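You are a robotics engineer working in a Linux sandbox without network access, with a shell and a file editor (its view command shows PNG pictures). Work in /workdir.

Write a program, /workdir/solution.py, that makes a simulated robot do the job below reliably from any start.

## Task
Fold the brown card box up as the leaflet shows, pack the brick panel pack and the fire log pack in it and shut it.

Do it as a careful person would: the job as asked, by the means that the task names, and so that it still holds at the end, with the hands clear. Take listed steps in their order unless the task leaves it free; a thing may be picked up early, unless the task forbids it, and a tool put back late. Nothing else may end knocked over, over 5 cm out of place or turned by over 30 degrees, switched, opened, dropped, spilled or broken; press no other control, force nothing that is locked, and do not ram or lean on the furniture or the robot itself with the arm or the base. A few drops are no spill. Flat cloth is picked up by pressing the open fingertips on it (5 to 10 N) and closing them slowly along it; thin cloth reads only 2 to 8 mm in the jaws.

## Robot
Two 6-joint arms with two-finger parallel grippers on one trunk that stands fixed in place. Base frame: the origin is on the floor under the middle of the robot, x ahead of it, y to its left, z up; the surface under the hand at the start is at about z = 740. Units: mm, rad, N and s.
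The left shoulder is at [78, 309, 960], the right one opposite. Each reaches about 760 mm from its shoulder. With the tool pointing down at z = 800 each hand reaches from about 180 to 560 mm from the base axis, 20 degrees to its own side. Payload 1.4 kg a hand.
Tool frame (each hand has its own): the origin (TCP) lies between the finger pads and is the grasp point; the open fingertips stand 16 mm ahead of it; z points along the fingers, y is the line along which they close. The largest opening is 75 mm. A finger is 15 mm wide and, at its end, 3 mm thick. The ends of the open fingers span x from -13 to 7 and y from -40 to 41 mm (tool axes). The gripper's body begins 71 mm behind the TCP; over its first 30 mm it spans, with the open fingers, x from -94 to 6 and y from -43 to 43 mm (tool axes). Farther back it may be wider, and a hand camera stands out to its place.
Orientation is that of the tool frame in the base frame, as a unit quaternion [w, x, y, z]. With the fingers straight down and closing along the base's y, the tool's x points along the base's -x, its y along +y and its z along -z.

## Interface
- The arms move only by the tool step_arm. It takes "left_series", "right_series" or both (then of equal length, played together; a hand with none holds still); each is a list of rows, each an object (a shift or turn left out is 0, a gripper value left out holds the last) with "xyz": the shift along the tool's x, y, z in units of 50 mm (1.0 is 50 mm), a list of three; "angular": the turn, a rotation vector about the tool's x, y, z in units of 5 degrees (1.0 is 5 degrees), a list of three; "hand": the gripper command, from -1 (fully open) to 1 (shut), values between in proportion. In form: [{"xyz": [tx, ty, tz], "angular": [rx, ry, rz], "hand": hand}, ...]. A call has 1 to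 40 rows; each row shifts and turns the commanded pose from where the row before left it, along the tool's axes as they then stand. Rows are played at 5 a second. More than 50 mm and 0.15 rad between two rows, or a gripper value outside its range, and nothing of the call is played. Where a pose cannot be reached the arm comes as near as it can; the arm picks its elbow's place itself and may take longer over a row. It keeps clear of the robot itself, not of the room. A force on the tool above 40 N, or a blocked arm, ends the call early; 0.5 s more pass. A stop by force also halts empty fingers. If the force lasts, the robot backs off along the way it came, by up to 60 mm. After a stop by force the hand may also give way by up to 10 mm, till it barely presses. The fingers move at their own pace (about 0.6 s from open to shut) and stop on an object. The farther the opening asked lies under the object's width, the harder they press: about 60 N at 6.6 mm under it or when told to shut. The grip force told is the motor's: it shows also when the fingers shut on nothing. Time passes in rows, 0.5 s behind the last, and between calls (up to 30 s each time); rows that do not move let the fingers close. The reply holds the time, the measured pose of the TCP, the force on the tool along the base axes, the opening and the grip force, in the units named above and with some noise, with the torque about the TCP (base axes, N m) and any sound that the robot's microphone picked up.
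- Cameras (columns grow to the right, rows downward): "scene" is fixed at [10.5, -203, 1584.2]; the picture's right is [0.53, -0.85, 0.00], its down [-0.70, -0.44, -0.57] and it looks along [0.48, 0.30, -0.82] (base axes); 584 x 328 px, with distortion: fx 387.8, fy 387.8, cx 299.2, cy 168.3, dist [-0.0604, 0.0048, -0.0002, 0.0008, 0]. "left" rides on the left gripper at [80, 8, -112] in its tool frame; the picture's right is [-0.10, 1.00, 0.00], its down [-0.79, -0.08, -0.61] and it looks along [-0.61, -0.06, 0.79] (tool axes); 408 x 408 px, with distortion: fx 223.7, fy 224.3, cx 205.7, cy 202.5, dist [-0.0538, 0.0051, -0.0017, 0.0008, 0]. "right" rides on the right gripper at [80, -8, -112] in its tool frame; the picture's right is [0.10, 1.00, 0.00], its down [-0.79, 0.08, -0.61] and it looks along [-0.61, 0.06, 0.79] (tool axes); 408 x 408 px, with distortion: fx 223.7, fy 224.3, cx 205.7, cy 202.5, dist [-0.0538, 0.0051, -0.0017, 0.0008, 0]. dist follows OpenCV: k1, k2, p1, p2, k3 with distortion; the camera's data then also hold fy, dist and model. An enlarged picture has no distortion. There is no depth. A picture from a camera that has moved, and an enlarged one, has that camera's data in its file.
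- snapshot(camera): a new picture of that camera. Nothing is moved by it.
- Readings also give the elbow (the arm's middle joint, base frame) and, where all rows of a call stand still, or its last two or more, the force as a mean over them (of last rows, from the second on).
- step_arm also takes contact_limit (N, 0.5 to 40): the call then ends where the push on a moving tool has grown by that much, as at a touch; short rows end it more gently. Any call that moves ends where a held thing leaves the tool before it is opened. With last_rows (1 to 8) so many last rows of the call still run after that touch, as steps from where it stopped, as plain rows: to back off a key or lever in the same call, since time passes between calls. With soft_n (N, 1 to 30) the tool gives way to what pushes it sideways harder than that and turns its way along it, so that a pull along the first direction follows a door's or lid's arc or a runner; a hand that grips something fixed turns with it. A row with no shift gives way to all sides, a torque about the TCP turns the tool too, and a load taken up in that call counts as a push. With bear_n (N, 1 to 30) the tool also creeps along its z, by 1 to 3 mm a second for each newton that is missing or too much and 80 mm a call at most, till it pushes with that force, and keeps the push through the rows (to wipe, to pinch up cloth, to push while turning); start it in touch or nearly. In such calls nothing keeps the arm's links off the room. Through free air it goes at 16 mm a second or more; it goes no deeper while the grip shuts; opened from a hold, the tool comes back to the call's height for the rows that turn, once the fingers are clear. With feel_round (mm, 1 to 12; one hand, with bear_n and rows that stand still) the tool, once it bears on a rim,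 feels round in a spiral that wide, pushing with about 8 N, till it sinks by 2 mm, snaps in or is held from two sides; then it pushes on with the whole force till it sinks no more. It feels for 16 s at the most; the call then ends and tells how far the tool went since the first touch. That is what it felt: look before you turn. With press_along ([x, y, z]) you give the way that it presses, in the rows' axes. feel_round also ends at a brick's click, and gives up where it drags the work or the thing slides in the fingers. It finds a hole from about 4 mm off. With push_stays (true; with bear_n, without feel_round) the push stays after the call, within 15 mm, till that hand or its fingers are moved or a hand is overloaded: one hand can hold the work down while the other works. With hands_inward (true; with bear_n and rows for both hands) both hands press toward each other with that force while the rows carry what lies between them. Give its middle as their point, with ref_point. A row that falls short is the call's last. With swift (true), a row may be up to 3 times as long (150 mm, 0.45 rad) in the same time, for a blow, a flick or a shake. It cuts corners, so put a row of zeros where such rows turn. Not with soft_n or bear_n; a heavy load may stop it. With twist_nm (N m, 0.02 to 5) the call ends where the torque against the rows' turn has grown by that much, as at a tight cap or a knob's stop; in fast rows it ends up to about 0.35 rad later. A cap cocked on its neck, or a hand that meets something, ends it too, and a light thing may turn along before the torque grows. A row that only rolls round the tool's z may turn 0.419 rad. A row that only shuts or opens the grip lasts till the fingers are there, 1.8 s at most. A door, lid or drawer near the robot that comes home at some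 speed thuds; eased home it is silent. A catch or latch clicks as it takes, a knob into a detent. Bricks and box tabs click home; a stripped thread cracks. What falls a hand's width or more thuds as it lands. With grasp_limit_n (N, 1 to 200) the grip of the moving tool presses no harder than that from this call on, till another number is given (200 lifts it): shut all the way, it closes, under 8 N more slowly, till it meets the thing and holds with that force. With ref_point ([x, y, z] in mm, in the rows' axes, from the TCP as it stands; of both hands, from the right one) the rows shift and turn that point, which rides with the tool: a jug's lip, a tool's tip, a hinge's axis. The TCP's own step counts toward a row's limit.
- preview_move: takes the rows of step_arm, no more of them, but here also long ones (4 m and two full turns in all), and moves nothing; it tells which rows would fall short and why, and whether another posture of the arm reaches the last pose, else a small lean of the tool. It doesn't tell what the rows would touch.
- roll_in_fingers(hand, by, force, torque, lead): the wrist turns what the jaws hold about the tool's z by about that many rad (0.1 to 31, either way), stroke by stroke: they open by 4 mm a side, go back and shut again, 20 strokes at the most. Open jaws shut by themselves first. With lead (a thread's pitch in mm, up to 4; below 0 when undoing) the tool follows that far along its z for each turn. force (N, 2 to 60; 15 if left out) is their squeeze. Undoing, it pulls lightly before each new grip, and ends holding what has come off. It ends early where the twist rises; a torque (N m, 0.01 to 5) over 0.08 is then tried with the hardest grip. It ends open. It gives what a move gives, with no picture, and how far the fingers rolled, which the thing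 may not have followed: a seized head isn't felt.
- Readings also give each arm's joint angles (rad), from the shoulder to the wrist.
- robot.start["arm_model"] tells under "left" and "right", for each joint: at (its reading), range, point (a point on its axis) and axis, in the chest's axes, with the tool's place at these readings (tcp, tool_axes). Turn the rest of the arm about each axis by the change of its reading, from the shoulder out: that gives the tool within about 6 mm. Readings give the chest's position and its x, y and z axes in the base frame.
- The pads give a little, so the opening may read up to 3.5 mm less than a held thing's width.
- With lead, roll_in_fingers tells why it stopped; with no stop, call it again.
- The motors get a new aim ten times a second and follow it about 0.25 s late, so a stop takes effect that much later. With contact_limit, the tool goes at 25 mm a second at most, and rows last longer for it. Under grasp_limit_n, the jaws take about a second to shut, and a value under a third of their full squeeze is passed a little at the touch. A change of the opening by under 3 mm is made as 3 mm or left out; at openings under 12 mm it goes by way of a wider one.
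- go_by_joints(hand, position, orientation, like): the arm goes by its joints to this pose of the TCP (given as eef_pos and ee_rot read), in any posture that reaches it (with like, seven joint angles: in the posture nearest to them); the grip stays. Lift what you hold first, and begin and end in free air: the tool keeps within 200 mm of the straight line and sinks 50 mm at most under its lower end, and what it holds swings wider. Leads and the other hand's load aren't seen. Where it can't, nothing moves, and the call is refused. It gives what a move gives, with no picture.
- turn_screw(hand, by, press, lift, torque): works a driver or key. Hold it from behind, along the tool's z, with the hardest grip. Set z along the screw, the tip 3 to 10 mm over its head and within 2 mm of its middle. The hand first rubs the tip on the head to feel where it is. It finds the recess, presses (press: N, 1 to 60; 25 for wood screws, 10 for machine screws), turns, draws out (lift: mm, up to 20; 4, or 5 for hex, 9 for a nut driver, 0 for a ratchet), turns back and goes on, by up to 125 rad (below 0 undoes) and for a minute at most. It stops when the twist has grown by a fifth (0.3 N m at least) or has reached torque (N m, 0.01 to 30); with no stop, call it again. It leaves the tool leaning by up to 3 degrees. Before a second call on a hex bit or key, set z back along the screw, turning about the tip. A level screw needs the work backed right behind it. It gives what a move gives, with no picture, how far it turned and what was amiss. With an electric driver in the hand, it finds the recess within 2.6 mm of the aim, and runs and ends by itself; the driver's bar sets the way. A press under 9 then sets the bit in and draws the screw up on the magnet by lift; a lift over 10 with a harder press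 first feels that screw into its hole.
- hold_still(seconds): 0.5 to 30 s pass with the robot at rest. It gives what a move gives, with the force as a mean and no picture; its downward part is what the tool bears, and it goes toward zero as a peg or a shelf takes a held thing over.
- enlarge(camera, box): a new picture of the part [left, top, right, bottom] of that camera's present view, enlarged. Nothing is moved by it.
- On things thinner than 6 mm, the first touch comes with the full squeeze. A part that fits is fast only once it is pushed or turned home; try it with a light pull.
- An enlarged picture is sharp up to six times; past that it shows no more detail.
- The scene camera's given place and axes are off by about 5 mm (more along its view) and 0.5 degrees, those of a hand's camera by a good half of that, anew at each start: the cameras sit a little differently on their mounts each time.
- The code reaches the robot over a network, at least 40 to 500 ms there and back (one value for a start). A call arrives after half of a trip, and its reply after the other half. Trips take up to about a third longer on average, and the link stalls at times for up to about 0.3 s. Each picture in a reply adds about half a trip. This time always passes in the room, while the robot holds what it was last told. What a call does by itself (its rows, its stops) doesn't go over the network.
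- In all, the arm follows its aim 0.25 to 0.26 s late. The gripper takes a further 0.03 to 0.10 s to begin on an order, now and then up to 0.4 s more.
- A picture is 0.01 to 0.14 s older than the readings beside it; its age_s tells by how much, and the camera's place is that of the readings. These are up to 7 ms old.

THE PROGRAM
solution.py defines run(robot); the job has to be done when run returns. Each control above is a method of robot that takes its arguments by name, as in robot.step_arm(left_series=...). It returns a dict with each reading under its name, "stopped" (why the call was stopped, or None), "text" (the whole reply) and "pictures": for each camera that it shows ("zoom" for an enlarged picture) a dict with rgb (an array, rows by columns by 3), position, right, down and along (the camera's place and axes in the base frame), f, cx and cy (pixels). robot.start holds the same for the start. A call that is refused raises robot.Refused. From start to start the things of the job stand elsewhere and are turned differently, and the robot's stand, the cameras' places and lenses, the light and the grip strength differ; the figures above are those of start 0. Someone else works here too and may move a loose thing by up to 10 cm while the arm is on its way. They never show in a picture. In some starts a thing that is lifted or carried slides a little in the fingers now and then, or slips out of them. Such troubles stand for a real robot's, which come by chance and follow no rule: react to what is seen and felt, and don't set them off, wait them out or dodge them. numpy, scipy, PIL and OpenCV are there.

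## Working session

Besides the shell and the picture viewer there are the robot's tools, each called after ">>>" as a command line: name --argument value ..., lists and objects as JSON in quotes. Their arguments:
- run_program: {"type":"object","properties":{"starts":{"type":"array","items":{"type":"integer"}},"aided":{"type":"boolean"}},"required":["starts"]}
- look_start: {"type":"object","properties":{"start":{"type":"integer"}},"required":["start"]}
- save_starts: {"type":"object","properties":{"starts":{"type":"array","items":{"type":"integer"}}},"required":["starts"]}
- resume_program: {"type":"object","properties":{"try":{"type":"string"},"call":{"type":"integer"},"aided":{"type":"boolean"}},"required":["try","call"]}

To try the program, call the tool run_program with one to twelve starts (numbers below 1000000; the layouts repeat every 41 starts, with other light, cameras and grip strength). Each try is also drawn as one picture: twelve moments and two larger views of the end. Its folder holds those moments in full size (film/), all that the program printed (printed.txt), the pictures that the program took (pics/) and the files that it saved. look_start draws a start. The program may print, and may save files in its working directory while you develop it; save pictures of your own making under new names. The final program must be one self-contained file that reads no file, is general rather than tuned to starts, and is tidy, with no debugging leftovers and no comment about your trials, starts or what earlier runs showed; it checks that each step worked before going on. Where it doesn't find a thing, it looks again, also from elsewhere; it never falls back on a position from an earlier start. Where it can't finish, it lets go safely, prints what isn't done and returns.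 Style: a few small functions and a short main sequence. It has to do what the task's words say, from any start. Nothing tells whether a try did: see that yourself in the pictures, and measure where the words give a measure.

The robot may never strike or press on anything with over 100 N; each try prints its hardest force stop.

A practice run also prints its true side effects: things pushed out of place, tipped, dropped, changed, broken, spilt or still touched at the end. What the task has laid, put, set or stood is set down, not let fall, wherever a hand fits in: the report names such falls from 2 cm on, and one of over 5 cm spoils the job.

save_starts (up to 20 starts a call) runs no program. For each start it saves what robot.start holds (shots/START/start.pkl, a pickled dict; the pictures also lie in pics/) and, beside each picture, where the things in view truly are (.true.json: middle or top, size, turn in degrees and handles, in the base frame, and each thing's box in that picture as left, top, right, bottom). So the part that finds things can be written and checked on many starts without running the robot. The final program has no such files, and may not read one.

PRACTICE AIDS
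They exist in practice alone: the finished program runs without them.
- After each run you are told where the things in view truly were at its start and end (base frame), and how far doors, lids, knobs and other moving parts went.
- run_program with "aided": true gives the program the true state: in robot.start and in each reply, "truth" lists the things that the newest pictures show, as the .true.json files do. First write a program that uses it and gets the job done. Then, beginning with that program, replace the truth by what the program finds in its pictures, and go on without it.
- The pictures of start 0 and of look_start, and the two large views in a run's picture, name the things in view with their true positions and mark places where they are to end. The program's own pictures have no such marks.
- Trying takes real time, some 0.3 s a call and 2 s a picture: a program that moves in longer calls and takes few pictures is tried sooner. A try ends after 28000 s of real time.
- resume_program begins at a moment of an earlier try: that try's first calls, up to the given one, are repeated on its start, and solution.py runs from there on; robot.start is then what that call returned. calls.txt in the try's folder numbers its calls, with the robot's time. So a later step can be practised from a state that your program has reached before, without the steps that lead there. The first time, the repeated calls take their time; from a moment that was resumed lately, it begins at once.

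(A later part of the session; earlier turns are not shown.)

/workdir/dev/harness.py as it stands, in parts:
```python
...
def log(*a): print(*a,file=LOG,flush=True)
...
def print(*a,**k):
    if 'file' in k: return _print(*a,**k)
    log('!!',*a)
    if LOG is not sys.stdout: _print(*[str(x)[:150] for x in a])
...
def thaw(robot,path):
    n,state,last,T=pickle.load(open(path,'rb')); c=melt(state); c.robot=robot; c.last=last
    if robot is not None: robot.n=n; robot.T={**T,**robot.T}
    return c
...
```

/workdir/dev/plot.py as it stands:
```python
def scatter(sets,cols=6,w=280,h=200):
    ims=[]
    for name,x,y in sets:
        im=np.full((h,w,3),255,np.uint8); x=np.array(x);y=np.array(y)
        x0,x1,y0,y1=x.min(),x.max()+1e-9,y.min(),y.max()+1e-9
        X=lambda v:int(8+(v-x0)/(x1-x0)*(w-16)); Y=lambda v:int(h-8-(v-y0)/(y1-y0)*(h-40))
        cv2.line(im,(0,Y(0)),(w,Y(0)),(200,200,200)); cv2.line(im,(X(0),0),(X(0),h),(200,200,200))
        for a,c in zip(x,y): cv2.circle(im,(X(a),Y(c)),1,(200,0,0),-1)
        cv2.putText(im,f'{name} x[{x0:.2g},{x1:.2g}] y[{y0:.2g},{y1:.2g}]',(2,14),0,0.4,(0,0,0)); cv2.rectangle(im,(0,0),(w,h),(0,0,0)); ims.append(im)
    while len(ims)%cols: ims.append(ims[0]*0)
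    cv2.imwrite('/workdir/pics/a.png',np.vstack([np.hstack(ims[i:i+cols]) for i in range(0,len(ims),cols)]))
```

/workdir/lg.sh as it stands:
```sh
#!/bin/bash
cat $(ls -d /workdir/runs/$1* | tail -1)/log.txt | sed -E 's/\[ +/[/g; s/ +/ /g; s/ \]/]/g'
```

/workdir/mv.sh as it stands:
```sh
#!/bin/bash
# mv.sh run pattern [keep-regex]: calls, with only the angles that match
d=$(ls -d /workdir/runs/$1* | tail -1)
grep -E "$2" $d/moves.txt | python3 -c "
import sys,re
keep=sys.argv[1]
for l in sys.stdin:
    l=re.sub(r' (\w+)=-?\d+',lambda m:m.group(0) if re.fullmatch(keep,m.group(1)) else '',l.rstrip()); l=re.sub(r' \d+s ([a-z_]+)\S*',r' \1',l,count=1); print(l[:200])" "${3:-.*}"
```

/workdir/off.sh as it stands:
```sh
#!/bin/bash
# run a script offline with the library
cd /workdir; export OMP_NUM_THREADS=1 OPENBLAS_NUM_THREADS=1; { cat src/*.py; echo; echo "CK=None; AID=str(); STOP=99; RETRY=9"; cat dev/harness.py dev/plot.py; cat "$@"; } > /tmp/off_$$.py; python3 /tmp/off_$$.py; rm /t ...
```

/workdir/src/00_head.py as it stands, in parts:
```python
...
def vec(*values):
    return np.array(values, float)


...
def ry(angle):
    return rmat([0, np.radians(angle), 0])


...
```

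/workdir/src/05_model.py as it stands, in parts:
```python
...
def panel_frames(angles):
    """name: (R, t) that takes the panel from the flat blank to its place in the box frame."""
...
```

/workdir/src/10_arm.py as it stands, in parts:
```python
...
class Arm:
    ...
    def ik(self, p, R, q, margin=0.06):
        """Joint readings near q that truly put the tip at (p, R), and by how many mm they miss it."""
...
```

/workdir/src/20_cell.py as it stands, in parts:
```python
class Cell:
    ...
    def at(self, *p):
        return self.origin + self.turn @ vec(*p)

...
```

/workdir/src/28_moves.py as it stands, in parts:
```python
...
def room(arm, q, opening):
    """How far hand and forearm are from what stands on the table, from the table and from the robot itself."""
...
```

```bash
cd /workdir; for s in 0 9 13; do echo "--- $s"; ./lg.sh 058_start$s | grep -A1 -E 'fold_ear|fold_side|lift_front|!!' | grep -v '^--' | cut -c1-170; done; ./mv.sh 058_start13 'fold_ear|clasp' '.BE|.FE|.S' | head -40
```

```text
--- 0
 > fold_side right #253 box(390,-5;1) RS=6
 box v15 0.90 d[2. 0.6 -0.] RS=6/6
 > fold_side right #286 box(389,-4;1) RBE=-1 RFE=-1 RS=81
 box v16 0.89 d[2. 1. 0.] RS=78/81
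 > fold_side left #312 box(389,-4;1) LS=9 RBE=-1 RFE=-1 RS=81
 box v17 0.89 d[2. 1. 0.] LS=11/9
 > fold_side left #343 box(388,-4;1) LBE=-1 LFE=-1 LS=80 RBE=-1 RFE=-1 RS=81
 box v18 0.89 d[0. 0.5 0.] LS=76/80
 > fold_ear left back #370 box(388,-5;1) LBE=83 LFE=-1 LS=80 RBE=-1 RFE=-1 RS=81
 box v19 0.89 d[1. -0. 0.] LBE=80/83
 > fold_ear right back #396 box(387,-5;1) LBE=83 LFE=-1 LS=80 RBE=83 RFE=-1 RS=81
 box v20 0.89 d[2. 0.5 0.] RBE=83/83
 > fold_ear right front #422 box(386,-5;1) back=-1 LBE=83 LFE=-1 LS=80 lid=1 RBE=83 RFE=89 RS=81
 box v21 0.89 d[1.5 0.5 0.5] RFE=90/89
 > fold_ear left front #446 box(384,-5;1) back=-2 LBE=83 LFE=89 LS=80 lid=1 RBE=83 RFE=89 RS=81
 box v22 0.89 d[2.5 1.9 0.2] LFE=90/89
 > lift_front #489 box(372,-68;90) front=22 LBE=83 LFE=89 LS=80 RBE=83 RFE=89 RS=81
 box v24 0.89 d[0. -2.5 -0.2] front=22/22
--- 9
 > fold_side right #287 box(395,63;2) RS=8
 box v18 0.89 d[0.8 -0.4 0.3] RS=7/8
 > fold_side right #321 box(395,63;2) RBE=-1 RFE=-1 RS=81
 box v19 0.89 d[0.5 -1. 0.3] RS=83/81
 > fold_side left #353 box(395,63;2) LS=5 RBE=-1 RFE=-1 RS=81
 box v20 0.89 d[0.5 -1. 0.3] LS=5/5
 > fold_side left #386 box(395,63;2) LBE=-1 LFE=-1 LS=81 RBE=-1 RFE=-1 RS=81
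 box v21 0.89 d[-0. -1. 0.] LS=79/81
 > fold_ear left back #410 box(394,63;2) LBE=80 LFE=-1 LS=81 RBE=-1 RFE=-1 RS=81
 box v22 0.89 d[2. 0.4 0.3] LBE=76/80
 > fold_ear right back #437 box(394,61;2) LBE=80 LFE=-1 LS=81 RBE=86 RFE=-1 RS=81
 box v23 0.89 d[1. -0. 0.3] RBE=87/86
 > fold_ear right front #457 box(393,62;2) back=-1 front=1 LBE=80 LFE=-1 LS=81 lid=1 RBE=86 RFE=89 RS=81
 box v24 0.89 d[2. -1.1 0.] RFE=90/89
 > fold_ear left front #484 box(393,63;2) back=-2 front=1 LBE=80 LFE=89 LS=81 lid=1 RBE=86 RFE=89 RS=81
 box v25 0.89 d[2. 0.4 -0.5] LFE=90/89
 > lift_front #524 box(329,32;90) front=21 LBE=80 LFE=88 LS=81 RBE=86 RFE=89 RS=81
 box v27 0.89 d[-0. -1. 0.5] front=21/21
--- 13
 > fold_side right #236 box(381,86;-3) RS=10
 box v17 0.90 d[1.2 1.9 -0.1] RS=11/10
 > fold_side right #264 box(381,87;-3) RBE=-1 RFE=-1 RS=80
 box v18 0.88 d[0.9 2. -0.] RS=72/80
 > fold_side left #295 box(380,87;-3) LS=6 RBE=-1 RFE=-1 RS=80
 box v19 0.89 d[-0.1 1. -0.] LS=14/6
 > fold_side left #326 box(380,86;-3) LBE=-1 LFE=-1 LS=80 RBE=-1 RFE=-1 RS=80
 box v20 0.89 d[3.9 1.2 -0.] LS=69/80
 > fold_ear left back #353 box(379,86;-3) LBE=73 LFE=-1 LS=80 RBE=-1 RFE=-1 RS=80
 box v21 0.89 d[1.3 3.1 -0.] LBE=60/73
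 > fold_ear right back #378 box(379,86;-3) LBE=73 LFE=-1 LS=80 RBE=89 RFE=-1 RS=80
 box v22 0.89 d[1.9 2.1 0.5] RBE=91/89
 #393 776s go<fold_ear R[-90.8 -86.5 56.] e[-0.8 0.7 25.6] w60.0 right hand out of reach, approached as far as the arm can: row 2 (row 2: the arm would meet the robot's b
 > fold_ear right front #393 box(378,87;-3) LBE=73 LFE=-1 LS=80 RBE=89 RFE=-1 RS=80
!! a move was stopped: out of reach
 #397 782s let_go R[-90.4 -85.6 55.4] e[0. 0. 0.] w60.0 right hand out of reach, approached as far as the arm can: row 1 (row 1: the arm would meet the robot's body; shor
!! a move was stopped: out of reach
 box v23 0.88 d[1.9 1.6 -0.] RFE=0/-1
 #411 811s go<fold_ear R[-94.7 -88. 57.3] e[-4.7 -0.8 27.] w60.0 right hand out of reach, approached as far as the arm can: row 1 (row 1: the arm would meet the robot's b
 > fold_ear right front #411 box(380,88;-3) LBE=73 LFE=-1 LS=80 RBE=88 RFE=-1 RS=80
!! a move was stopped: out of reach
 #415 817s let_go R[-94. -85.6 56.7] e[0. 0. 0.] w60.0 right hand out of reach, approached as far as the arm can: row 1 (row 1: the arm would meet the robot's body; short
!! a move was stopped: out of reach
 box v24 0.88 d[1.4 2.1 -0.] RFE=0/-1
 #428 844s go<fold_ear R[-96.3 -87.2 56.3] e[-6.3 -0. 26.] w60.0 right hand out of reach, approached as far as the arm can: row 1 (row 1: the arm would meet the robot's b
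 > fold_ear right front #428 box(383,89;-3) LBE=73 LFE=-1 LS=80 RBE=88 RFE=-1 RS=80
!! a move was stopped: out of reach
 #432 850s let_go R[-96.5 -85.9 56.] e[0. 0. 0.] w60.0 right hand out of reach, approached as far as the arm can: row 1 (row 1: the arm would meet the robot's body; short
!! a move was stopped: out of reach
 box v25 0.88 d[1.8 3.1 -0.] RFE=0/-1
 #476 945s rise<fold_ear R[-59.4 -51.7 69.8] e[1.6 -2.1 -15.2] w29.5 right hand out of reach, approached as far as the arm can: row 4 (row 4: the arm would meet the other
 > fold_ear right front #476 box(387,74;0) back=-2 front=1 LBE=73 LFE=-1 LS=79 lid=1 RBE=88 RFE=89 RS=80
!! a move was stopped: out of reach
 box v27 0.89 d[2. 1.5 -0.5] RFE=90/89
 > fold_ear left front #507 box(387,74;0) front=1 LBE=73 LFE=89 LS=80 RBE=88 RFE=89 RS=80
 box v28 0.89 d[3. 2. -0.5] LFE=90/89
 > lift_front #552 box(370,28;90) front=1 LBE=73 LFE=89 LS=80 RBE=88 RFE=89 RS=80 top=-1
 box v30 0.89 d[0.5 -2. 0.5] front=2/1
 > lift_front #574 box(370,28;90) front=21 LBE=73 LFE=89 LS=80 RBE=88 RFE=89 RS=80
 box v31 0.89 d[-0.5 -1.5 0.2] front=23/21
!! a move was stopped: stopped in row 4 (right hand): the force on the tool passed its limit at 40 N (the readings are from after the stop); the commanded pose is now the
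 #799 1527s let_go L[292.6 46.4 287.8] e[-0.5 0.2 -0.] w75.0 stops so far: 1, the hardest at 40 N
#335 go R[-105.2 -47.8 12.] e[-2.2 -2.8 -1.4] w0.0 box(379,86;-3) LBE=-1 LFE=-1 LS=80 RBE=-1 RFE=-1 RS=80
#340 hold R[-107.4 -46.9 3.9] e[-4.4 -1.9 -2.4] w0.0 box(379,86;-3) LBE=-1 LFE=-1 LS=80 RBE=-1 RFE=-1 RS=80
#341 travel L[86.1 89.4 74.4] e[-3.9 1.9 -0.5] w60.0 box(379,86;-3) LBE=-1 LFE=-1 LS=80 RBE=-1 RFE=-1 RS=80
#342 go L[88.3 87.9 31.3] e[-1.7 0.4 1.] w60.0 box(379,86;-3) LBE=-1 LFE=-1 LS=80 RBE=-1 RFE=-1 RS=80
#343 settle L[89.3 87.2 29.] e[-0.7 -0.3 -1.3] w60.0 box(379,86;-3) LBE=-1 LFE=-1 LS=80 RBE=-1 RFE=-1 RS=80
#344 settle L[88.9 87.3 29.4] e[-1. -0.2 -0.9] w60.0 box(379,86;-3) LBE=-1 LFE=-1 LS=80 RBE=-1 RFE=-1 RS=80
#345 settle L[88. 87.4 29.8] e[-2. -0.1 -0.5] w60.0 box(379,86;-3) LBE=-1 LFE=-1 LS=80 RBE=-1 RFE=-1 RS=80
#346 settle L[89.5 87.1 31.2] e[-0.5 -0.4 1.] w60.0 box(379,86;-3) LBE=-1 LFE=-1 LS=80 RBE=-1 RFE=-1 RS=80
#347 fold_ear L[90.3 81. 31.6] e[0.3 1.5 0.9] w10.3 box(379,86;-3) LBE=-1 LFE=-1 LS=78 RBE=-1 RFE=-1 RS=80
#348 clasp L[89.9 80.1 31.3] e[-0.1 0.5 0.5] w2.5 box(379,86;-3) LFE=-1 LS=84 RBE=-1 RFE=-1 RS=80
#349 fold_ear L[47.1 56. 35.3] e[2.7 0. 2.] w2.5 box(379,86;-3) LBE=124 LFE=-1 LS=84 RBE=-1 RFE=-1 RS=80
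#350 wait box(379,86;-3) LBE=125 LFE=-1 LS=84 RBE=-1 RFE=-1 RS=80
#351 fold_ear L[69.6 51.3 33.4] e[1.1 0.6 0.6] w2.5 box(379,86;-3) LBE=75 LFE=-1 LS=86 RBE=-1 RFE=-1 RS=80
#352 fold_ear L[69.3 50.4 33.8] e[0.8 -0.3 1.] w30.5 box(379,86;-3) LBE=73 LFE=-1 LS=80 RBE=-1 RFE=-1 RS=80
#353 rise L[69.6 51.8 84.9] e[1.1 1.2 -0.1] w30.5 box(379,86;-3) LBE=73 LFE=-1 LS=80 RBE=-1 RFE=-1 RS=80
#362 go L[-107.3 47.7 11.2] e[-4.3 2.7 -2.2] w0.0 box(379,86;-3) LBE=73 LFE=-1 LS=80 RBE=-1 RFE=-1 RS=80
#365 hold L[-106.7 47.6 4.3] e[-3.7 2.6 -2.] w0.0 box(379,86;-3) LBE=73 LFE=-1 LS=80 RBE=-1 RFE=-1 RS=80
#366 travel R[91.6 -88.2 78.6] e[1.6 -0.9 3.6] w60.0 box(379,86;-3) LBE=73 LFE=-1 LS=80 RBE=-1 RFE=-1 RS=80
#367 go R[91.3 -88.5 33.6] e[1.3 -1.2 3.3] w60.0 box(379,86;-3) LBE=73 LFE=-1 LS=80 RBE=-1 RFE=-1 RS=80
#368 settle R[91.1 -87.7 30.] e[1.1 -0.3 -0.3] w60.0 box(379,86;-3) LBE=73 LFE=-1 LS=80 RBE=-1 RFE=-1 RS=80
#369 settle R[89. -89.2 30.4] e[-1. -1.9 0.] w60.0 box(379,86;-3) LBE=73 LFE=-1 LS=80 RBE=-1 RFE=-1 RS=80
#370 settle R[88.4 -89.7 29.4] e[-1.6 -2.4 -1.] w60.0 box(379,86;-3) LBE=73 LFE=-1 LS=80 RBE=-1 RFE=-1 RS=80
#371 settle R[87.9 -87.6 30.3] e[-2.1 -0.2 0.] w60.0 box(379,86;-3) LBE=73 LFE=-1 LS=80 RBE=-1 RFE=-1 RS=80
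#372 fold_ear R[94. -75.7 35.3] e[4. 3.9 4.6] w10.2 box(379,86;-3) LBE=73 LFE=-1 LS=80 RBE=2 RFE=-1 RS=83
#373 clasp R[93.7 -78.2 33.8] e[3.7 1.4 3.1] w2.5 box(379,86;-3) LBE=73 LFE=-1 LS=80 RFE=-1 RS=84
#374 fold_ear R[36.3 -61.9 37.] e[0.4 3.3 4.7] w2.5 box(379,86;-3) LBE=73 LFE=-1 LS=80 RBE=149 RFE=-1 RS=85
#375 wait box(379,86;-3) LBE=73 LFE=-1 LS=80 RBE=149 RFE=-1 RS=85
#376 fold_ear R[63. -46.3 35.5] e[2. 3.3 2.6] w2.5 box(379,86;-3) LBE=73 LFE=-1 LS=80 RBE=90 RFE=-1 RS=87
#377 fold_ear R[62.8 -46.3 36.] e[1.8 3.4 3.1] w30.5 box(379,86;-3) LBE=73 LFE=-1 LS=80 RBE=89 RFE=-1 RS=80
#378 rise R[62.5 -46.6 85.] e[1.5 3. -0.] w30.5 box(379,86;-3) LBE=73 LFE=-1 LS=80 RBE=89 RFE=-1 RS=80
#387 go L[140.8 23.5 16.] e[5.8 -1.5 3.5] w0.0 box(378,87;-3) LBE=73 LFE=-1 LS=80 RBE=89 RFE=-1 RS=80
#391 hold L[132.7 25.8 1.8] e[-2.3 0.8 -3.6] w0.0 box(378,87;-3) LBE=73 LFE=-1 LS=80 RBE=89 RFE=-1 RS=80
#392 travel R[-89.2 -84.8 74.4] e[0.8 2.3 -0.6] w60.0 box(378,87;-3) LBE=73 LFE=-1 LS=80 RBE=89 RFE=-1 RS=80
#393 go R[-90.8 -86.5 56.] e[-0.8 0.7 25.6] w60.0 box(378,87;-3) LBE=73 LFE=-1 LS=80 RBE=89 RFE=-1 RS=80 right hand out of reach, approached as far as the arm can: row 2 (row 2: the arm would meet the
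#405 go L[137.5 23.9 14.7] e[2.5 -1.1 2.2] w0.0 box(380,88;-3) LBE=73 LFE=-1 LS=80 RBE=88 RFE=-1 RS=80
#409 hold L[130.6 27.6 2.2] e[-4.4 2.6 -3.3] w0.0 box(380,88;-3) LBE=73 LFE=-1 LS=80 RBE=88 RFE=-1 RS=80
#410 travel R[-93.4 -85.2 68.4] e[-3.4 2. -6.6] w60.0 box(380,88;-3) LBE=73 LFE=-1 LS=80 RBE=88 RFE=-1 RS=80
#411 go R[-94.7 -88. 57.3] e[-4.7 -0.8 27.] w60.0 box(380,88;-3) LBE=73 LFE=-1 LS=80 RBE=88 RFE=-1 RS=80 right hand out of reach, approached as far as the arm can: row 1 (row 1: the arm would meet the
#423 go L[134.9 25.9 13.8] e[-0.1 0.9 1.3] w0.0 box(383,89;-3) LBE=73 LFE=-1 LS=80 RBE=88 RFE=-1 RS=80
#426 hold L[132. 27. 1.4] e[-3. 2. -4.1] w0.0 box(383,89;-3) LBE=73 LFE=-1 LS=80 RBE=88 RFE=-1 RS=80
```

```bash
cd /workdir; cat dev/fake.py; cat > /tmp/t1.py <<'E'
c=thaw(None,'/workdir/runs/058_start13/ck_3.pkl')
print(np.degrees(c.left.limits).T, np.degrees(c.right.limits).T)
for arm,end in ((c.left,'back'),(c.right,'back'),(c.right,'front'),(c.left,'front')):
  for place in ((385,0,0),(385,75,0)):
    c.place=vec(*place)
    s, e, side, name = arm.sign, 1 if end == 'back' else -1, arm.side + ' side', f'{arm.side} {end} ear'
    def pose(lean, angle, tilt=84):
        R, t = panel_frames({side: tilt, name: angle})[name]
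        x, z = vec(-e, 0, 0), vec(0, -s, 0)
        return R @ vec(90 * e, 106 * s, 1.4) + t, R @ np.c_[x, np.cross(z, x), z] @ ry(-lean)
    for lean in ((12,) if e>0 else (0,)):
      q=arm.rest; o=[]
      for a in (30,90,120,150):
        p,R=pose(lean,a); q,m=arm.ik(c.at(*p),c.turn@R,q,margin=0.0); o.append(f'{a}:{np.degrees(q).round()} {m:.0f}')
      log(name,place,lean,*o)
E
./off.sh /tmp/t1.py | sed -E 's/\[ +/[/g; s/ +/ /g; s/\. / /g'
```

```text
_rows=Arm.rows
def rows_(self,goals,push=None):
    self.__dict__.setdefault('_t',[]).extend(goals); return _rows(self,goals,push)
Arm.rows=rows_; Arm.trace=property(lambda s:s.__dict__.setdefault('_t',[])); Arm.learn=lambda s:None
class Fake:
    class Refused(Exception): pass
    def __init__(s,start,cell=None):
        s.start=start; s.r={k:v for k,v in (cell.last if cell else start).items() if k!='pictures'}; s.r['text']=''; s.r['stopped']=None
        s.arms={k:Arm(None,k,start) for k in('left','right')}
        s.aim={k:(getattr(cell,k).aim.copy() if cell else a.rest.copy()) for k,a in s.arms.items()}
        for a in s.arms.values(): a.truly=a.fk
    def step_arm(s,**kw):
        r=dict(s.r); c=s.spy.cell; s.g={k:r[k+'_gripper_width'] for k in s.arms}
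        for A in c.arms:
            if not hasattr(A,'now'): A.now=A.goal
        n=max(len(kw.get(k+'_series') or []) for k in s.arms)
        G={A.side:A.trace[:] for A in c.arms}
        for i in range(max(map(len,G.values()))):
            for A in c.arms:
                if i<len(G[A.side]): A.now=G[A.side][i]
                s.g[A.side]=A.grip
            clearance(s)
        for A in c.arms: A.trace.clear()
        for k,a in s.arms.items():
            rows=kw.get(k+'_series') or []
            assert len(rows)<=40
            q=np.array(r[k+'_joint angles'])
            for row in rows:
                p,R=a.fk(s.aim[k])[:2]; p=p-R@TIP; d=np.array(row.get('xyz',[0,0,0]))*50; w=np.radians(np.array(row.get('angular',[0,0,0]))*5)
                assert np.linalg.norm(d)<=50 and np.linalg.norm(w)<=0.15,(d,w)
                p,R=p+R@d,R@rmat(w); s.aim[k],m=a.ik(p+R@TIP,R,s.aim[k],0)
                if m>1: log('FAKE miss',k,m)
                q[JOINTS]=getattr(c,k).goal
                if 'hand' in row: r[k+'_gripper_width']=round((1-row['hand'])*37.5,1)
            r[k+'_joint angles']=list(q)
        r['time']+=0.5+0.2*max(len(kw.get(k+'_series') or []) for k in s.arms); s.r=r
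        return r
    def hold_still(s,**kw): return s.r
    def snapshot(s,camera): return dict(s.r,pictures={camera:s.start['pictures'][camera]})
    def enlarge(s,camera,box): return dict(s.r,pictures={'zoom':s.start['pictures'][camera]})
from scipy.spatial import cKDTree
def cloud(opening):
    rng=np.random.default_rng(0); P=[]
    for S in hand_solids(opening)+[block((60,108),(-30,30),(-112,-160)),block((-20,80),(-8,8),(-140,-160))]:
        for i in range(len(S)):
            for j in range(i): P.append(np.linspace(S[i],S[j],int(np.linalg.norm(S[i]-S[j])/7)+2))
    return np.vstack(P)
_cl={}
def body(a,q,g):
    g=int(round(g/5)*5)
    if g not in _cl: _cl[g]=cloud(g)
    p,R,pts,_=a.truly(q); H=_cl[g]@R.T+p
    links=np.vstack([np.linspace(pts[i],pts[i+1],12) for i in (1,2,3)]+[np.linspace(pts[4],p+R@vec(-44,0,-150),5)])
    return H,_cl[g],links
def guard(H,L,s):
    own=np.vstack([L[:12],np.linspace(vec(60,300*s,830),vec(60,300*s,960),6)])
    return min(np.hypot(np.maximum(H[:,0]-148,0),np.maximum(H[:,2]-828,0)).min()-32,cKDTree(own).query(H)[0].min()-90)
def boxcloud(c):
    P=[];N=[]
    for n,(R,t) in panel_frames(c.angles).items():
        o=np.array(PANELS[n][3],float); E=np.vstack([np.linspace(a,b,int(np.linalg.norm(a-b)/4)+2) for a,b in zip(o,np.roll(o,-1,0))]); E=np.vstack([E,(E+E.mean(0))/2])
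        P.append((np.c_[E,np.full(len(E),1.4)]@R.T+t)@c.turn.T+c.origin); N+=[n]*len(E)
    return np.vstack(P),N
RODS={0:(555,-309),1:(455,-209),2:(555,-359),3:(505,-309),4:(505,-259),5:(555,-309),6:(505,-309),7:(505,-259),8:(555,-309),9:(455,-209),10:(555,-209),11:(555,-359),12:(505,-209),13:(555,-159),14:(555,-259),15:(505,-309),16:(505,-159),17:(605,-359),18:(505,-259),19:(455,-209)}
_n=int(re.search(r'start(\d+)',CK).group(1)) if CK else int(os.environ.get('S',0))
WORST={}; ROD=vec(*RODS[_n])
REC=[]
def clearance(f):
    c=f.spy.cell
    if not getattr(c,'found',0) and not CK or os.environ.get('QUICK'): return
    if 'shift' in [x.function for x in __import__('inspect').stack(0)] and f.g['right']<5: return
    B={a.side:body(a,a.now,f.g[a.side]) for a in c.arms}; os.environ.get('REC') and REC.append((B,boxcloud(c)[0]))
    (H1,_,L1),(H2,_,L2)=B.values(); t1,t2=cKDTree(H1),cKDTree(H2)
    d={'hands':min(t1.query(H2)[0].min(),t1.query(L2)[0].min()-36,t2.query(L1)[0].min()-36,cKDTree(L1).query(L2)[0].min()-72)}
    P,N=boxcloud(c); T=cKDTree(P)
    for k,(H,loc,L) in B.items():
        hi=loc[:,2]<-55; dd,ii=T.query(H[hi]); j=dd.argmin(); d[f'{k}{"cam" if loc[hi][j,0]>20 else ""}-{N[ii[j]]}']=dd[j]
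        fi=(loc[:,2]>=-55)&(loc[:,2]<-14); dd,ii=T.query(H[fi]); j=dd.argmin(); d[f'{k}finger-{N[ii[j]]}']=dd[j]+7
        d[k+'-table']=H[hi,2].min()-TABLE
        d[k+'-guard']=guard(H,L,1 if k=='left' else -1)+10
        rod=np.linspace(vec(*ROD,745),vec(*ROD,926),20); t=cKDTree(rod); d[k+'-rod']=min(t.query(H)[0].min()-8,t.query(L)[0].min()-44)
    for a in c.arms: d[a.side+'-J6']=np.degrees(np.minimum(a.now-a.limits[:,0],a.limits[:,1]-a.now)).min()+5
    d['box-rod']=np.abs(P[:,:2]-ROD).max(1).min()-28
    for k,v in d.items():
        if v<WORST.get(k,999): WORST[k]=v; WHERE[k]=(c.right if 'right-' in k or k=='hands' else c.left).truly((c.right if 'right-' in k or k=='hands' else c.left).now)[0],[x.function for x in __import__('inspect').stack(0)][4:9]
WHERE={}
def best_hold(c,other,since,us,vs,lx=range(-30,31,10),ly=range(-40,41,10),rolls=range(-90,91,30),top=4):
    w='left' if other.side=='right' else 'right'; rec=REC[since:]
    tH=cKDTree(np.vstack([b[w][0][::3] for b,_ in rec])); tL=cKDTree(np.vstack([b[w][2] for b,_ in rec])); tB=cKDTree(np.vstack([p for _,p in rec[::5]])); out=[]
    nominal=rz(90*round(c.heading/90)).T
    for u in us:
      for v in vs:
        for a in [(x,y,r) for x in lx for y in ly for r in rolls]:
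            R=c.turn@nominal@tool(*a); p=c.at(u,v,3); H=_cl[0][::5]@R.T+p; hi=_cl[0][::5,2]<-25
            d=(tH.query(H,distance_upper_bound=70)[0].min(),tB.query(H[hi],distance_upper_bound=40)[0].min())
            out.append((min(d[0],60,2*d[1])-0.15*np.hypot(*a[:2])-0.02*abs(a[2]),u,v,a,d))
    out.sort(key=lambda o:-o[0]); n=0
    for sc,u,v,a,d in out:
        R=c.turn@nominal@tool(*a); p=c.at(u,v,3)
        if not other.reaches([(p,R),(p+UP*90,R)]): continue
        q=other.ik(p,R,other.rest)[0]; H,_,L=body(other,q,0)
        dl=min(tL.query(H)[0].min()-36,tH.query(L)[0].min()-36,tL.query(L)[0].min()-72); foot=guard(H,L,other.sign)
        if dl<20 or foot<8: continue
        log('   HOLD',other.side,u,v,a,np.round(d),round(dl),round(foot)); n+=1
        if n>=top: break
_note=note
def note(c,s):
    w={k:int(v) for k,v in WORST.items() if v<(25 if k=='hands' else 4 if 'finger' in k else 10) and ('finger' not in k or os.environ.get('FING'))}; WORST.clear()
    if w or s.startswith('DONE'): log('  >',s,w,*[WHERE[k] for k in w if 'rod' in k or k=='hands' or 'guard' in k])
_Spy=Spy
class Spy(_Spy):
    def __init__(s,r): super().__init__(r); r.spy=s
import json,glob
_st=pickle.load(open(f'/workdir/shots/{_n}/start.pkl','rb'))
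_st['truth']=[t for f in glob.glob(f'/workdir/shots/{_n}/pics/*.true.json') for t in json.load(open(f))['things']]+[dict(name='brass tie rod',centre=[*ROD,836])]
Arm.clasp=(lambda old:lambda s,f:(old(s,f),{12:45}.get(f,3))[1])(Arm.clasp)
_put=put_in
def put_in(c,name,v): _put(c,name,v); c.packs[name]=np.r_[c.at(3,v,0)[:2],c.heading]
os.chdir('/tmp'); run(Fake(_st,thaw(None,CK) if CK else None))
!! [[-148 -88 2 -88 2 -118.]
 [173 118 175 88 178 118.]] [[-148 -88 2 -88 2 -118.]
 [173 118 175 88 178 118.]]
left back ear (385, 0, 0) 12 30:[28 48 81 35 84 -1.] 0 90:[32 45 85 39 75 -57.] 0 120:[33 43 88 43 73 -87.] 0 150:[32 41 92 48 74 -118.] 3
left back ear (385, 75, 0) 12 30:[19 42 92 31 82 -9.] 0 90:[23 39 96 36 73 -66.] 0 120:[23 37 99 41 73 -97.] 0 150:[22 36 102 46 75 -118.] 30
right back ear (385, 0, 0) 12 30:[29 46 83 32 84 -1.] 0 90:[32 44 87 36 75 -57.] 0 120:[33 42 91 41 73 -87.] 0 150:[32 40 94 46 74 -118.] 3
right back ear (385, 75, 0) 12 30:[36 55 66 40 86 7.] 0 90:[40 53 70 42 76 -49.] 0 120:[41 51 74 46 73 -79.] 0 150:[40 49 78 50 74 -111.] 0
right front ear (385, 0, 0) 0 30:[52 21 127 24 86 -99.] 0 90:[47 32 108 33 86 -43.] 0 120:[43 36 102 35 85 -18.] 0 150:[37 37 101 36 85 7.] 0
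right front ear (385, 75, 0) 0 30:[59 31 111 30 87 -92.] 0 90:[54 43 89 40 86 -36.] 0 120:[50 46 83 43 86 -11.] 0 150:[45 46 84 43 85 14.] 0
left front ear (385, 0, 0) 0 30:[51 22 126 26 86 -99.] 0 90:[47 33 106 35 86 -43.] 0 120:[42 37 100 38 85 -18.] 0 150:[37 38 99 38 85 7.] 0
left front ear (385, 75, 0) 0 30:[40 13 139 23 85 -110.] 0 90:[38 25 120 30 85 -52.] 0 120:[33 29 114 33 85 -27.] 0 150:[27 31 111 34 85 -3.] 0
```

```bash
cd /workdir; cat > /tmp/t1.py <<'E'
c=thaw(None,'/workdir/runs/058_start13/ck_3.pkl')
arm,end=c.right,'front'
s, e, side, name = arm.sign, -1, arm.side + ' side', f'{arm.side} {end} ear'
def pose(lean, angle, tilt=84):
    R, t = panel_frames({side: tilt, name: angle})[name]
    x, z = vec(-e, 0, 0), vec(0, -s, 0)
    return R @ vec(90 * e, 106 * s, 1.4) + t, R @ np.c_[x, np.cross(z, x), z] @ ry(-lean)
for place in ((378,87,-3),(383,89,-3),(387,74,0),(394,61,2),(387,-5,1),(375,75,-5)):
    c.place=vec(*place); o=[]
    for lean,first in ((0,30),(0,45),(8,30),(12,30),(12,40)):
        p=pose(lean,0,80)[0]+vec(0,5*s,0); R=pose(lean,first)[1]
        q,m=arm.ik(c.at(*p),c.turn@R,arm.rest,margin=0.0); o.append(f'{lean},{first}: {room(arm,q,60):.0f} J6={np.degrees(q[5]):.0f}')
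    log(place,*o,sep=' | ') if 0 else log(place,' | '.join(o))
E
./off.sh /tmp/t1.py; ./mv.sh 058_start13 '^#(46[0-9]|47[0-6]) ' '.FE|.S' | cut -c1-260; grep '^#476\|^#393' runs/058_start13/moves.txt | cut -c100-
```

```text
(378, 87, -3) 0,30: 3 J6=-87 | 0,45: 9 J6=-72 | 8,30: 15 J6=-91 | 12,30: 22 J6=-93 | 12,40: 23 J6=-83
(383, 89, -3) 0,30: 8 J6=-87 | 0,45: 14 J6=-73 | 8,30: 19 J6=-91 | 12,30: 26 J6=-93 | 12,40: 28 J6=-83
(387, 74, 0) 0,30: 16 J6=-93 | 0,45: 20 J6=-78 | 8,30: 28 J6=-98 | 12,30: 34 J6=-100 | 12,40: 35 J6=-89
(394, 61, 2) 0,30: 27 J6=-98 | 0,45: 30 J6=-83 | 8,30: 38 J6=-103 | 12,30: 44 J6=-105 | 12,40: 44 J6=-95
(387, -5, 1) 0,30: 18 J6=-103 | 0,45: 22 J6=-88 | 8,30: 29 J6=-109 | 12,30: 36 J6=-112 | 12,40: 36 J6=-101
(375, 75, -5) 0,30: -3 J6=-84 | 0,45: 4 J6=-70 | 8,30: 10 J6=-89 | 12,30: 16 J6=-91 | 12,40: 19 J6=-81
#461 travel L[137.1 22.4 89.7] e[2.1 -2.6 -0.3] w20.4 box(387,74;0) LFE=-1 LS=79 RFE=-1 RS=80
#462 go L[132.1 24.3 10.7] e[-2.9 -0.7 -1.8] w0.0 box(387,74;0) LFE=-1 LS=79 RFE=-1 RS=80
#463 settle L[132.6 24.2 11.8] e[-2.4 -0.8 -0.7] w0.0 box(387,74;0) LFE=-1 LS=79 RFE=-1 RS=80
#464 settle L[133. 24.9 11.3] e[-2. -0.1 -1.2] w0.0 box(387,74;0) LFE=-1 LS=79 RFE=-1 RS=80
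#465 settle L[134.1 24.6 12.7] e[-0.9 -0.4 0.2] w0.0 box(387,74;0) LFE=-1 LS=79 RFE=-1 RS=80
#466 hold L[131.2 26.5 1.6] e[-3.8 1.5 -3.8] w0.0 box(387,74;0) LFE=-1 LS=79 RFE=-1 RS=80
#467 travel R[-91.3 -89.5 70.1] e[-1.3 -2.3 -4.9] w60.0 box(387,74;0) LFE=-1 LS=79 RFE=-1 RS=80
#468 go R[-92.6 -91.1 24.4] e[-2.6 -4. -6.] w60.0 box(387,74;0) LFE=-1 LS=79 RFE=-1 RS=80
#469 settle R[-89.8 -86.7 30.9] e[0.2 0.4 0.6] w60.0 box(387,74;0) LFE=-1 LS=79 RFE=-1 RS=80
#470 fold_ear R[-85.8 -71.6 29.8] e[0.4 -6.4 -2.4] w12.3 box(387,75;0) LFE=-1 LS=79 RFE=12 RS=85
#471 clasp R[-81.4 -64.6 31.7] e[4.7 0.6 -0.6] w2.5 box(387,74;0) LFE=-1 LS=79 RFE=30 RS=83
#472 fold_ear R[-38.2 -67. 31.] e[-2.4 -1.8 -1.3] w2.5 box(387,74;0 tilt1) LFE=-1 LS=79 RFE=149 RS=83
#473 wait box(387,74;0 tilt1) LFE=-1 LS=79 RFE=150 RS=83
#474 fold_ear R[-60.3 -52.5 31.6] e[0.7 -2.8 -1.3] w2.5 box(387,74;0) LFE=-1 LS=79 RFE=91 RS=85
#475 fold_ear R[-59.4 -52.1 31.6] e[1.6 -2.4 -1.3] w29.5 box(387,74;0) LFE=-1 LS=79 RFE=89 RS=80
#476 rise R[-59.4 -51.7 69.8] e[1.6 -2.1 -15.2] w29.5 box(387,74;0) LFE=-1 LS=79 RFE=89 RS=80 right hand out of reach, approached as far as the arm can: row 4 (row 4: the arm would meet the other arm;
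RBE=89 RFE=-1 RS=80 right hand out of reach, approached as far as the arm can: row 2 (row 2: the arm would meet the robot's body; short by 12.0 mm and 0.0 rad)
BE=73 LFE=-1 LS=79 lid=1 RBE=88 RFE=89 RS=80 right hand out of reach, approached as far as the arm can: row 4 (row 4: the arm would meet the other arm; short by 14.0 mm and 0.0 rad)
```

```bash
cd /workdir; ./mv.sh 064_start13 'lock_front|roll_front' 'front|top|inner' | sed -E 's/box\([^)]*\)//' | cut -c1-150
```

```text
#586 hold L[11.1 33.5 -0.2] e[5.1 1.5 -4.2] w0.0  front=21
#588 go R[-184.6 2.7 35.] e[0.4 2.7 0.] w0.0  front=21
#591 raise_front R[-126.7 -6.2 75.2] e[1.1 -6.2 4.4] w0.0  front=48 inner=5 top=6
#592 raise_front R[-94. -5.5 81.7] e[2.2 -5.5 2.3] w62.1  front=86 inner=6 top=7
#593 raise_front R[-53.8 -1.9 55.1] e[-1.5 -1.9 -0.3] w62.1  front=93 inner=13 top=54
#594 roll_front R[-52.7 -2.6 51.9] e[0.4 -2.6 6.5] w59.3  front=93 inner=14 top=57
#595 roll_front R[-51.8 -3.3 48.2] e[1.3 -3.3 10.4] w59.3  front=93 inner=21 top=58
#596 roll_front R[-51.3 -2.8 46.1] e[3.1 -2.8 14.6] w55.3  front=92 inner=26 top=59
#597 roll_front R[-49.4 -3. 44.7] e[7.2 -3. 18.3] w48.6  front=92 inner=30 top=62
#598 roll_front R[-50.6 -2.8 42.8] e[6.1 -2.8 16.4] w48.7  front=92 inner=35 top=60
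#599 roll_front R[-51.3 -1.7 40.9] e[5.4 -1.7 14.6] w48.8  front=91 inner=38 top=59
#600 roll_front R[-52.8 -1.5 39.1] e[3.8 -1.5 12.8] w49.0  front=91 inner=44 top=57
#601 roll_front R[-67.1 -1.4 12.7] e[-8.1 -1.4 -11.] w43.6  front=89 inner=64 top=96
#602 roll_front R[-63.5 -1.9 14.6] e[-2.7 -1.9 -7.8] w39.8  front=89 inner=61 top=96
#603 roll_front R[-55.3 -2.6 18.8] e[2. -2.6 -4.3] w32.1  front=88 inner=55 top=96
#606 lock_front R[-54.4 -2. 25.1] e[2.8 -2. 2.] w70.1  front=57 inner=32 top=55
#607 rise R[-55.3 -1.1 111.6] e[1.9 -1.1 1.6] w70.1  front=52 inner=32 top=55
#617 hold L[11.7 34.6 -0.5] e[5.7 2.6 -4.5] w0.0  front=52 inner=32 top=55
#619 go R[-84.8 3.3 56.2] e[-0.8 3.3 0.7] w75.0  front=52 inner=32 top=57
#624 raise_curled_front R[-58.2 -3.1 62.5] e[3.7 -3.1 6.9] w75.0  front=58 inner=32 top=55
#625 raise_curled_front R[-51.2 -4.1 66.2] e[3.3 -4.1 6.] w75.0  front=68 inner=32 top=55
#626 raise_curled_front R[-46.7 -2.7 65.4] e[2.8 -2.7 5.2] w67.2  front=78 inner=32 top=54
#627 raise_curled_front R[-42.3 -3.9 60.9] e[1.8 -3.9 5.1] w53.9  front=89 inner=31 top=48
#628 raise_curled_front R[-43.6 -3.5 48.] e[1.4 -3.5 0.4] w46.1  front=92 inner=47 top=43
#629 roll_front R[-50.7 -3.8 45.2] e[2.5 -3.8 -0.1] w59.2  front=84 inner=43 top=55
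#630 roll_front R[-52.2 -3. 32.4] e[1. -3. -5.4] w59.2  front=85 inner=50 top=65
#631 roll_front R[-53.4 -3.3 23.8] e[0.9 -3.3 -7.8] w55.4  front=87 inner=52 top=77
#632 roll_front R[-64.9 -2.3 13.7] e[-8.3 -2.3 -12.7] w48.7  front=88 inner=61 top=92
#633 roll_front R[-65.3 -2.4 14.2] e[-6.3 -2.4 -9.5] w44.9  front=89 inner=64 top=94
#634 roll_front R[-64.4 -2.3 14.4] e[-3.6 -2.3 -8.] w38.3  front=89 inner=66 top=94
#635 roll_front R[-54.4 -4.1 20.] e[2.8 -4.1 -3.1] w31.6  front=88 inner=57 top=93
#638 lock_front R[-54.8 -7. 20.1] e[2.6 -7. 2.9] w36.7  front=89 inner=61 top=93
#639 lock_front R[-57.9 -7.8 20.8] e[5.1 -7.8 -1.3] w27.4  front=90 inner=79 top=84
#640 lock_front R[-58. -7.5 21.6] e[2.8 -7.5 -1.5] w19.2  front=89 inner=96 top=74 stopped in row 9 (right hand): the held thing left the tool; the co
#641 lock_front R[-59.9 -7.4 18.8] e[0.9 -7.4 -4.3] w18.3  front=90 inner=96 top=74
#642 lock_front R[-60.3 -6.8 18.8] e[-1.6 -6.8 -5.3] w14.2  front=90 inner=107 top=70 stopped in row 5 (right hand): the held thing left the tool; the
#643 lock_front R[-67.5 0.1 6.6] e[-8.8 0.1 -17.5] w14.2  front=90 inner=107 top=70
#644 lock_front R[-68.7 0.2 2.] e[-10.1 0.2 -22.1] w14.2  front=90 inner=107 top=70
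#645 lock_front R[-69.2 -0.5 2.2] e[-8.5 -0.5 -22.] w14.2  front=90 inner=107 top=70
#646 lock_front R[-70.5 2.4 6.2] e[-9.9 2.4 -17.9] w14.1  front=90 inner=104 top=71
#647 lock_front R[-67.7 -1.6 8.5] e[-7. -1.6 7.] w44.7  front=89 inner=104 top=70
#648 lock_front R[-70.4 -2.3 7.6] e[-5. -2.3 -3.5] w27.8  front=90 inner=105 top=69 stopped in row 6 (right hand): the held thing left the tool; the c
#649 lock_front R[-70.8 -3.1 6.9] e[-5.4 -3.1 -4.2] w27.7  front=90 inner=105 top=69
#650 lock_front R[-70.8 -2.7 5.1] e[-8.6 -2.7 -7.4] w19.8  front=90 inner=104 top=76 stopped in row 5 (right hand): the held thing left the tool; the 
#651 lock_front R[-69.8 -3.8 4.3] e[-7.7 -3.8 -8.2] w19.7  front=90 inner=104 top=76
#652 lock_front R[-66.8 -3.3 2.9] e[-8.1 -3.3 -10.7] w12.2  front=90 inner=102 top=78 stopped in row 5 (right hand): the held thing left the tool; the
#653 lock_front R[-65.7 -3.8 3.1] e[-7.1 -3.8 -10.5] w12.2  front=90 inner=102 top=79
#654 lock_front R[-66.9 -3.6 1.5] e[-8.2 -3.6 -12.1] w12.2  front=90 inner=102 top=79
#655 lock_front R[-67.3 -3.7 1.6] e[-6.6 -3.7 -12.1] w12.3  front=90 inner=102 top=79
#656 lock_front R[-67.6 -1.5 4.7] e[-6.9 -1.5 -9.] w12.2  front=90 inner=100 top=79
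#657 lock_front R[-68.8 -1.6 9.8] e[-6.6 -1.6 10.7] w47.9  front=90 inner=100 top=79
#658 lock_front R[-68.2 -2.4 8.] e[-2.3 -2.4 -5.4] w29.3  front=90 inner=100 top=79
#659 lock_front R[-68.1 -1.4 5.2] e[-5.7 -1.4 -9.7] w20.4  front=90 inner=100 top=80 heard: click, click | stopped in row 7 (right hand): the held thi
#660 lock_front R[-67.3 -3.1 4.1] e[-5. -3.1 -10.8] w20.4  front=90 inner=100 top=80
#661 lock_front R[-64.5 -2. 2.9] e[-5.8 -2. -13.4] w12.9  front=90 inner=100 top=80 stopped in row 6 (right hand): the held thing left the tool; the c
#662 lock_front R[-64.6 -3.6 2.5] e[-5.9 -3.6 -13.8] w12.9  front=90 inner=100 top=80
#663 lock_front R[-64.7 -2.9 1.1] e[-6. -2.9 -15.2] w13.0  front=90 inner=100 top=80
#664 lock_front R[-64.9 -3.6 1.9] e[-4.3 -3.6 -14.4] w13.0  front=90 inner=100 top=80
#665 lock_front R[-66.4 0.1 5.4] e[-5.7 0.1 -10.9] w12.9  front=90 inner=99 top=80
#666 lock_front R[-67.6 0.2 6.5] e[-7. 0.2 -9.8] w18.9  front=90 inner=99 top=80
#667 lock_front R[-67.2 -0.5 8.] e[-6.5 -0.5 -8.3] w39.9  front=90 inner=99 top=80
#668 rise R[-67.3 -1.3 67.8] e[-6.7 -1.3 -12.2] w39.9  front=90 inner=99 top=80
```

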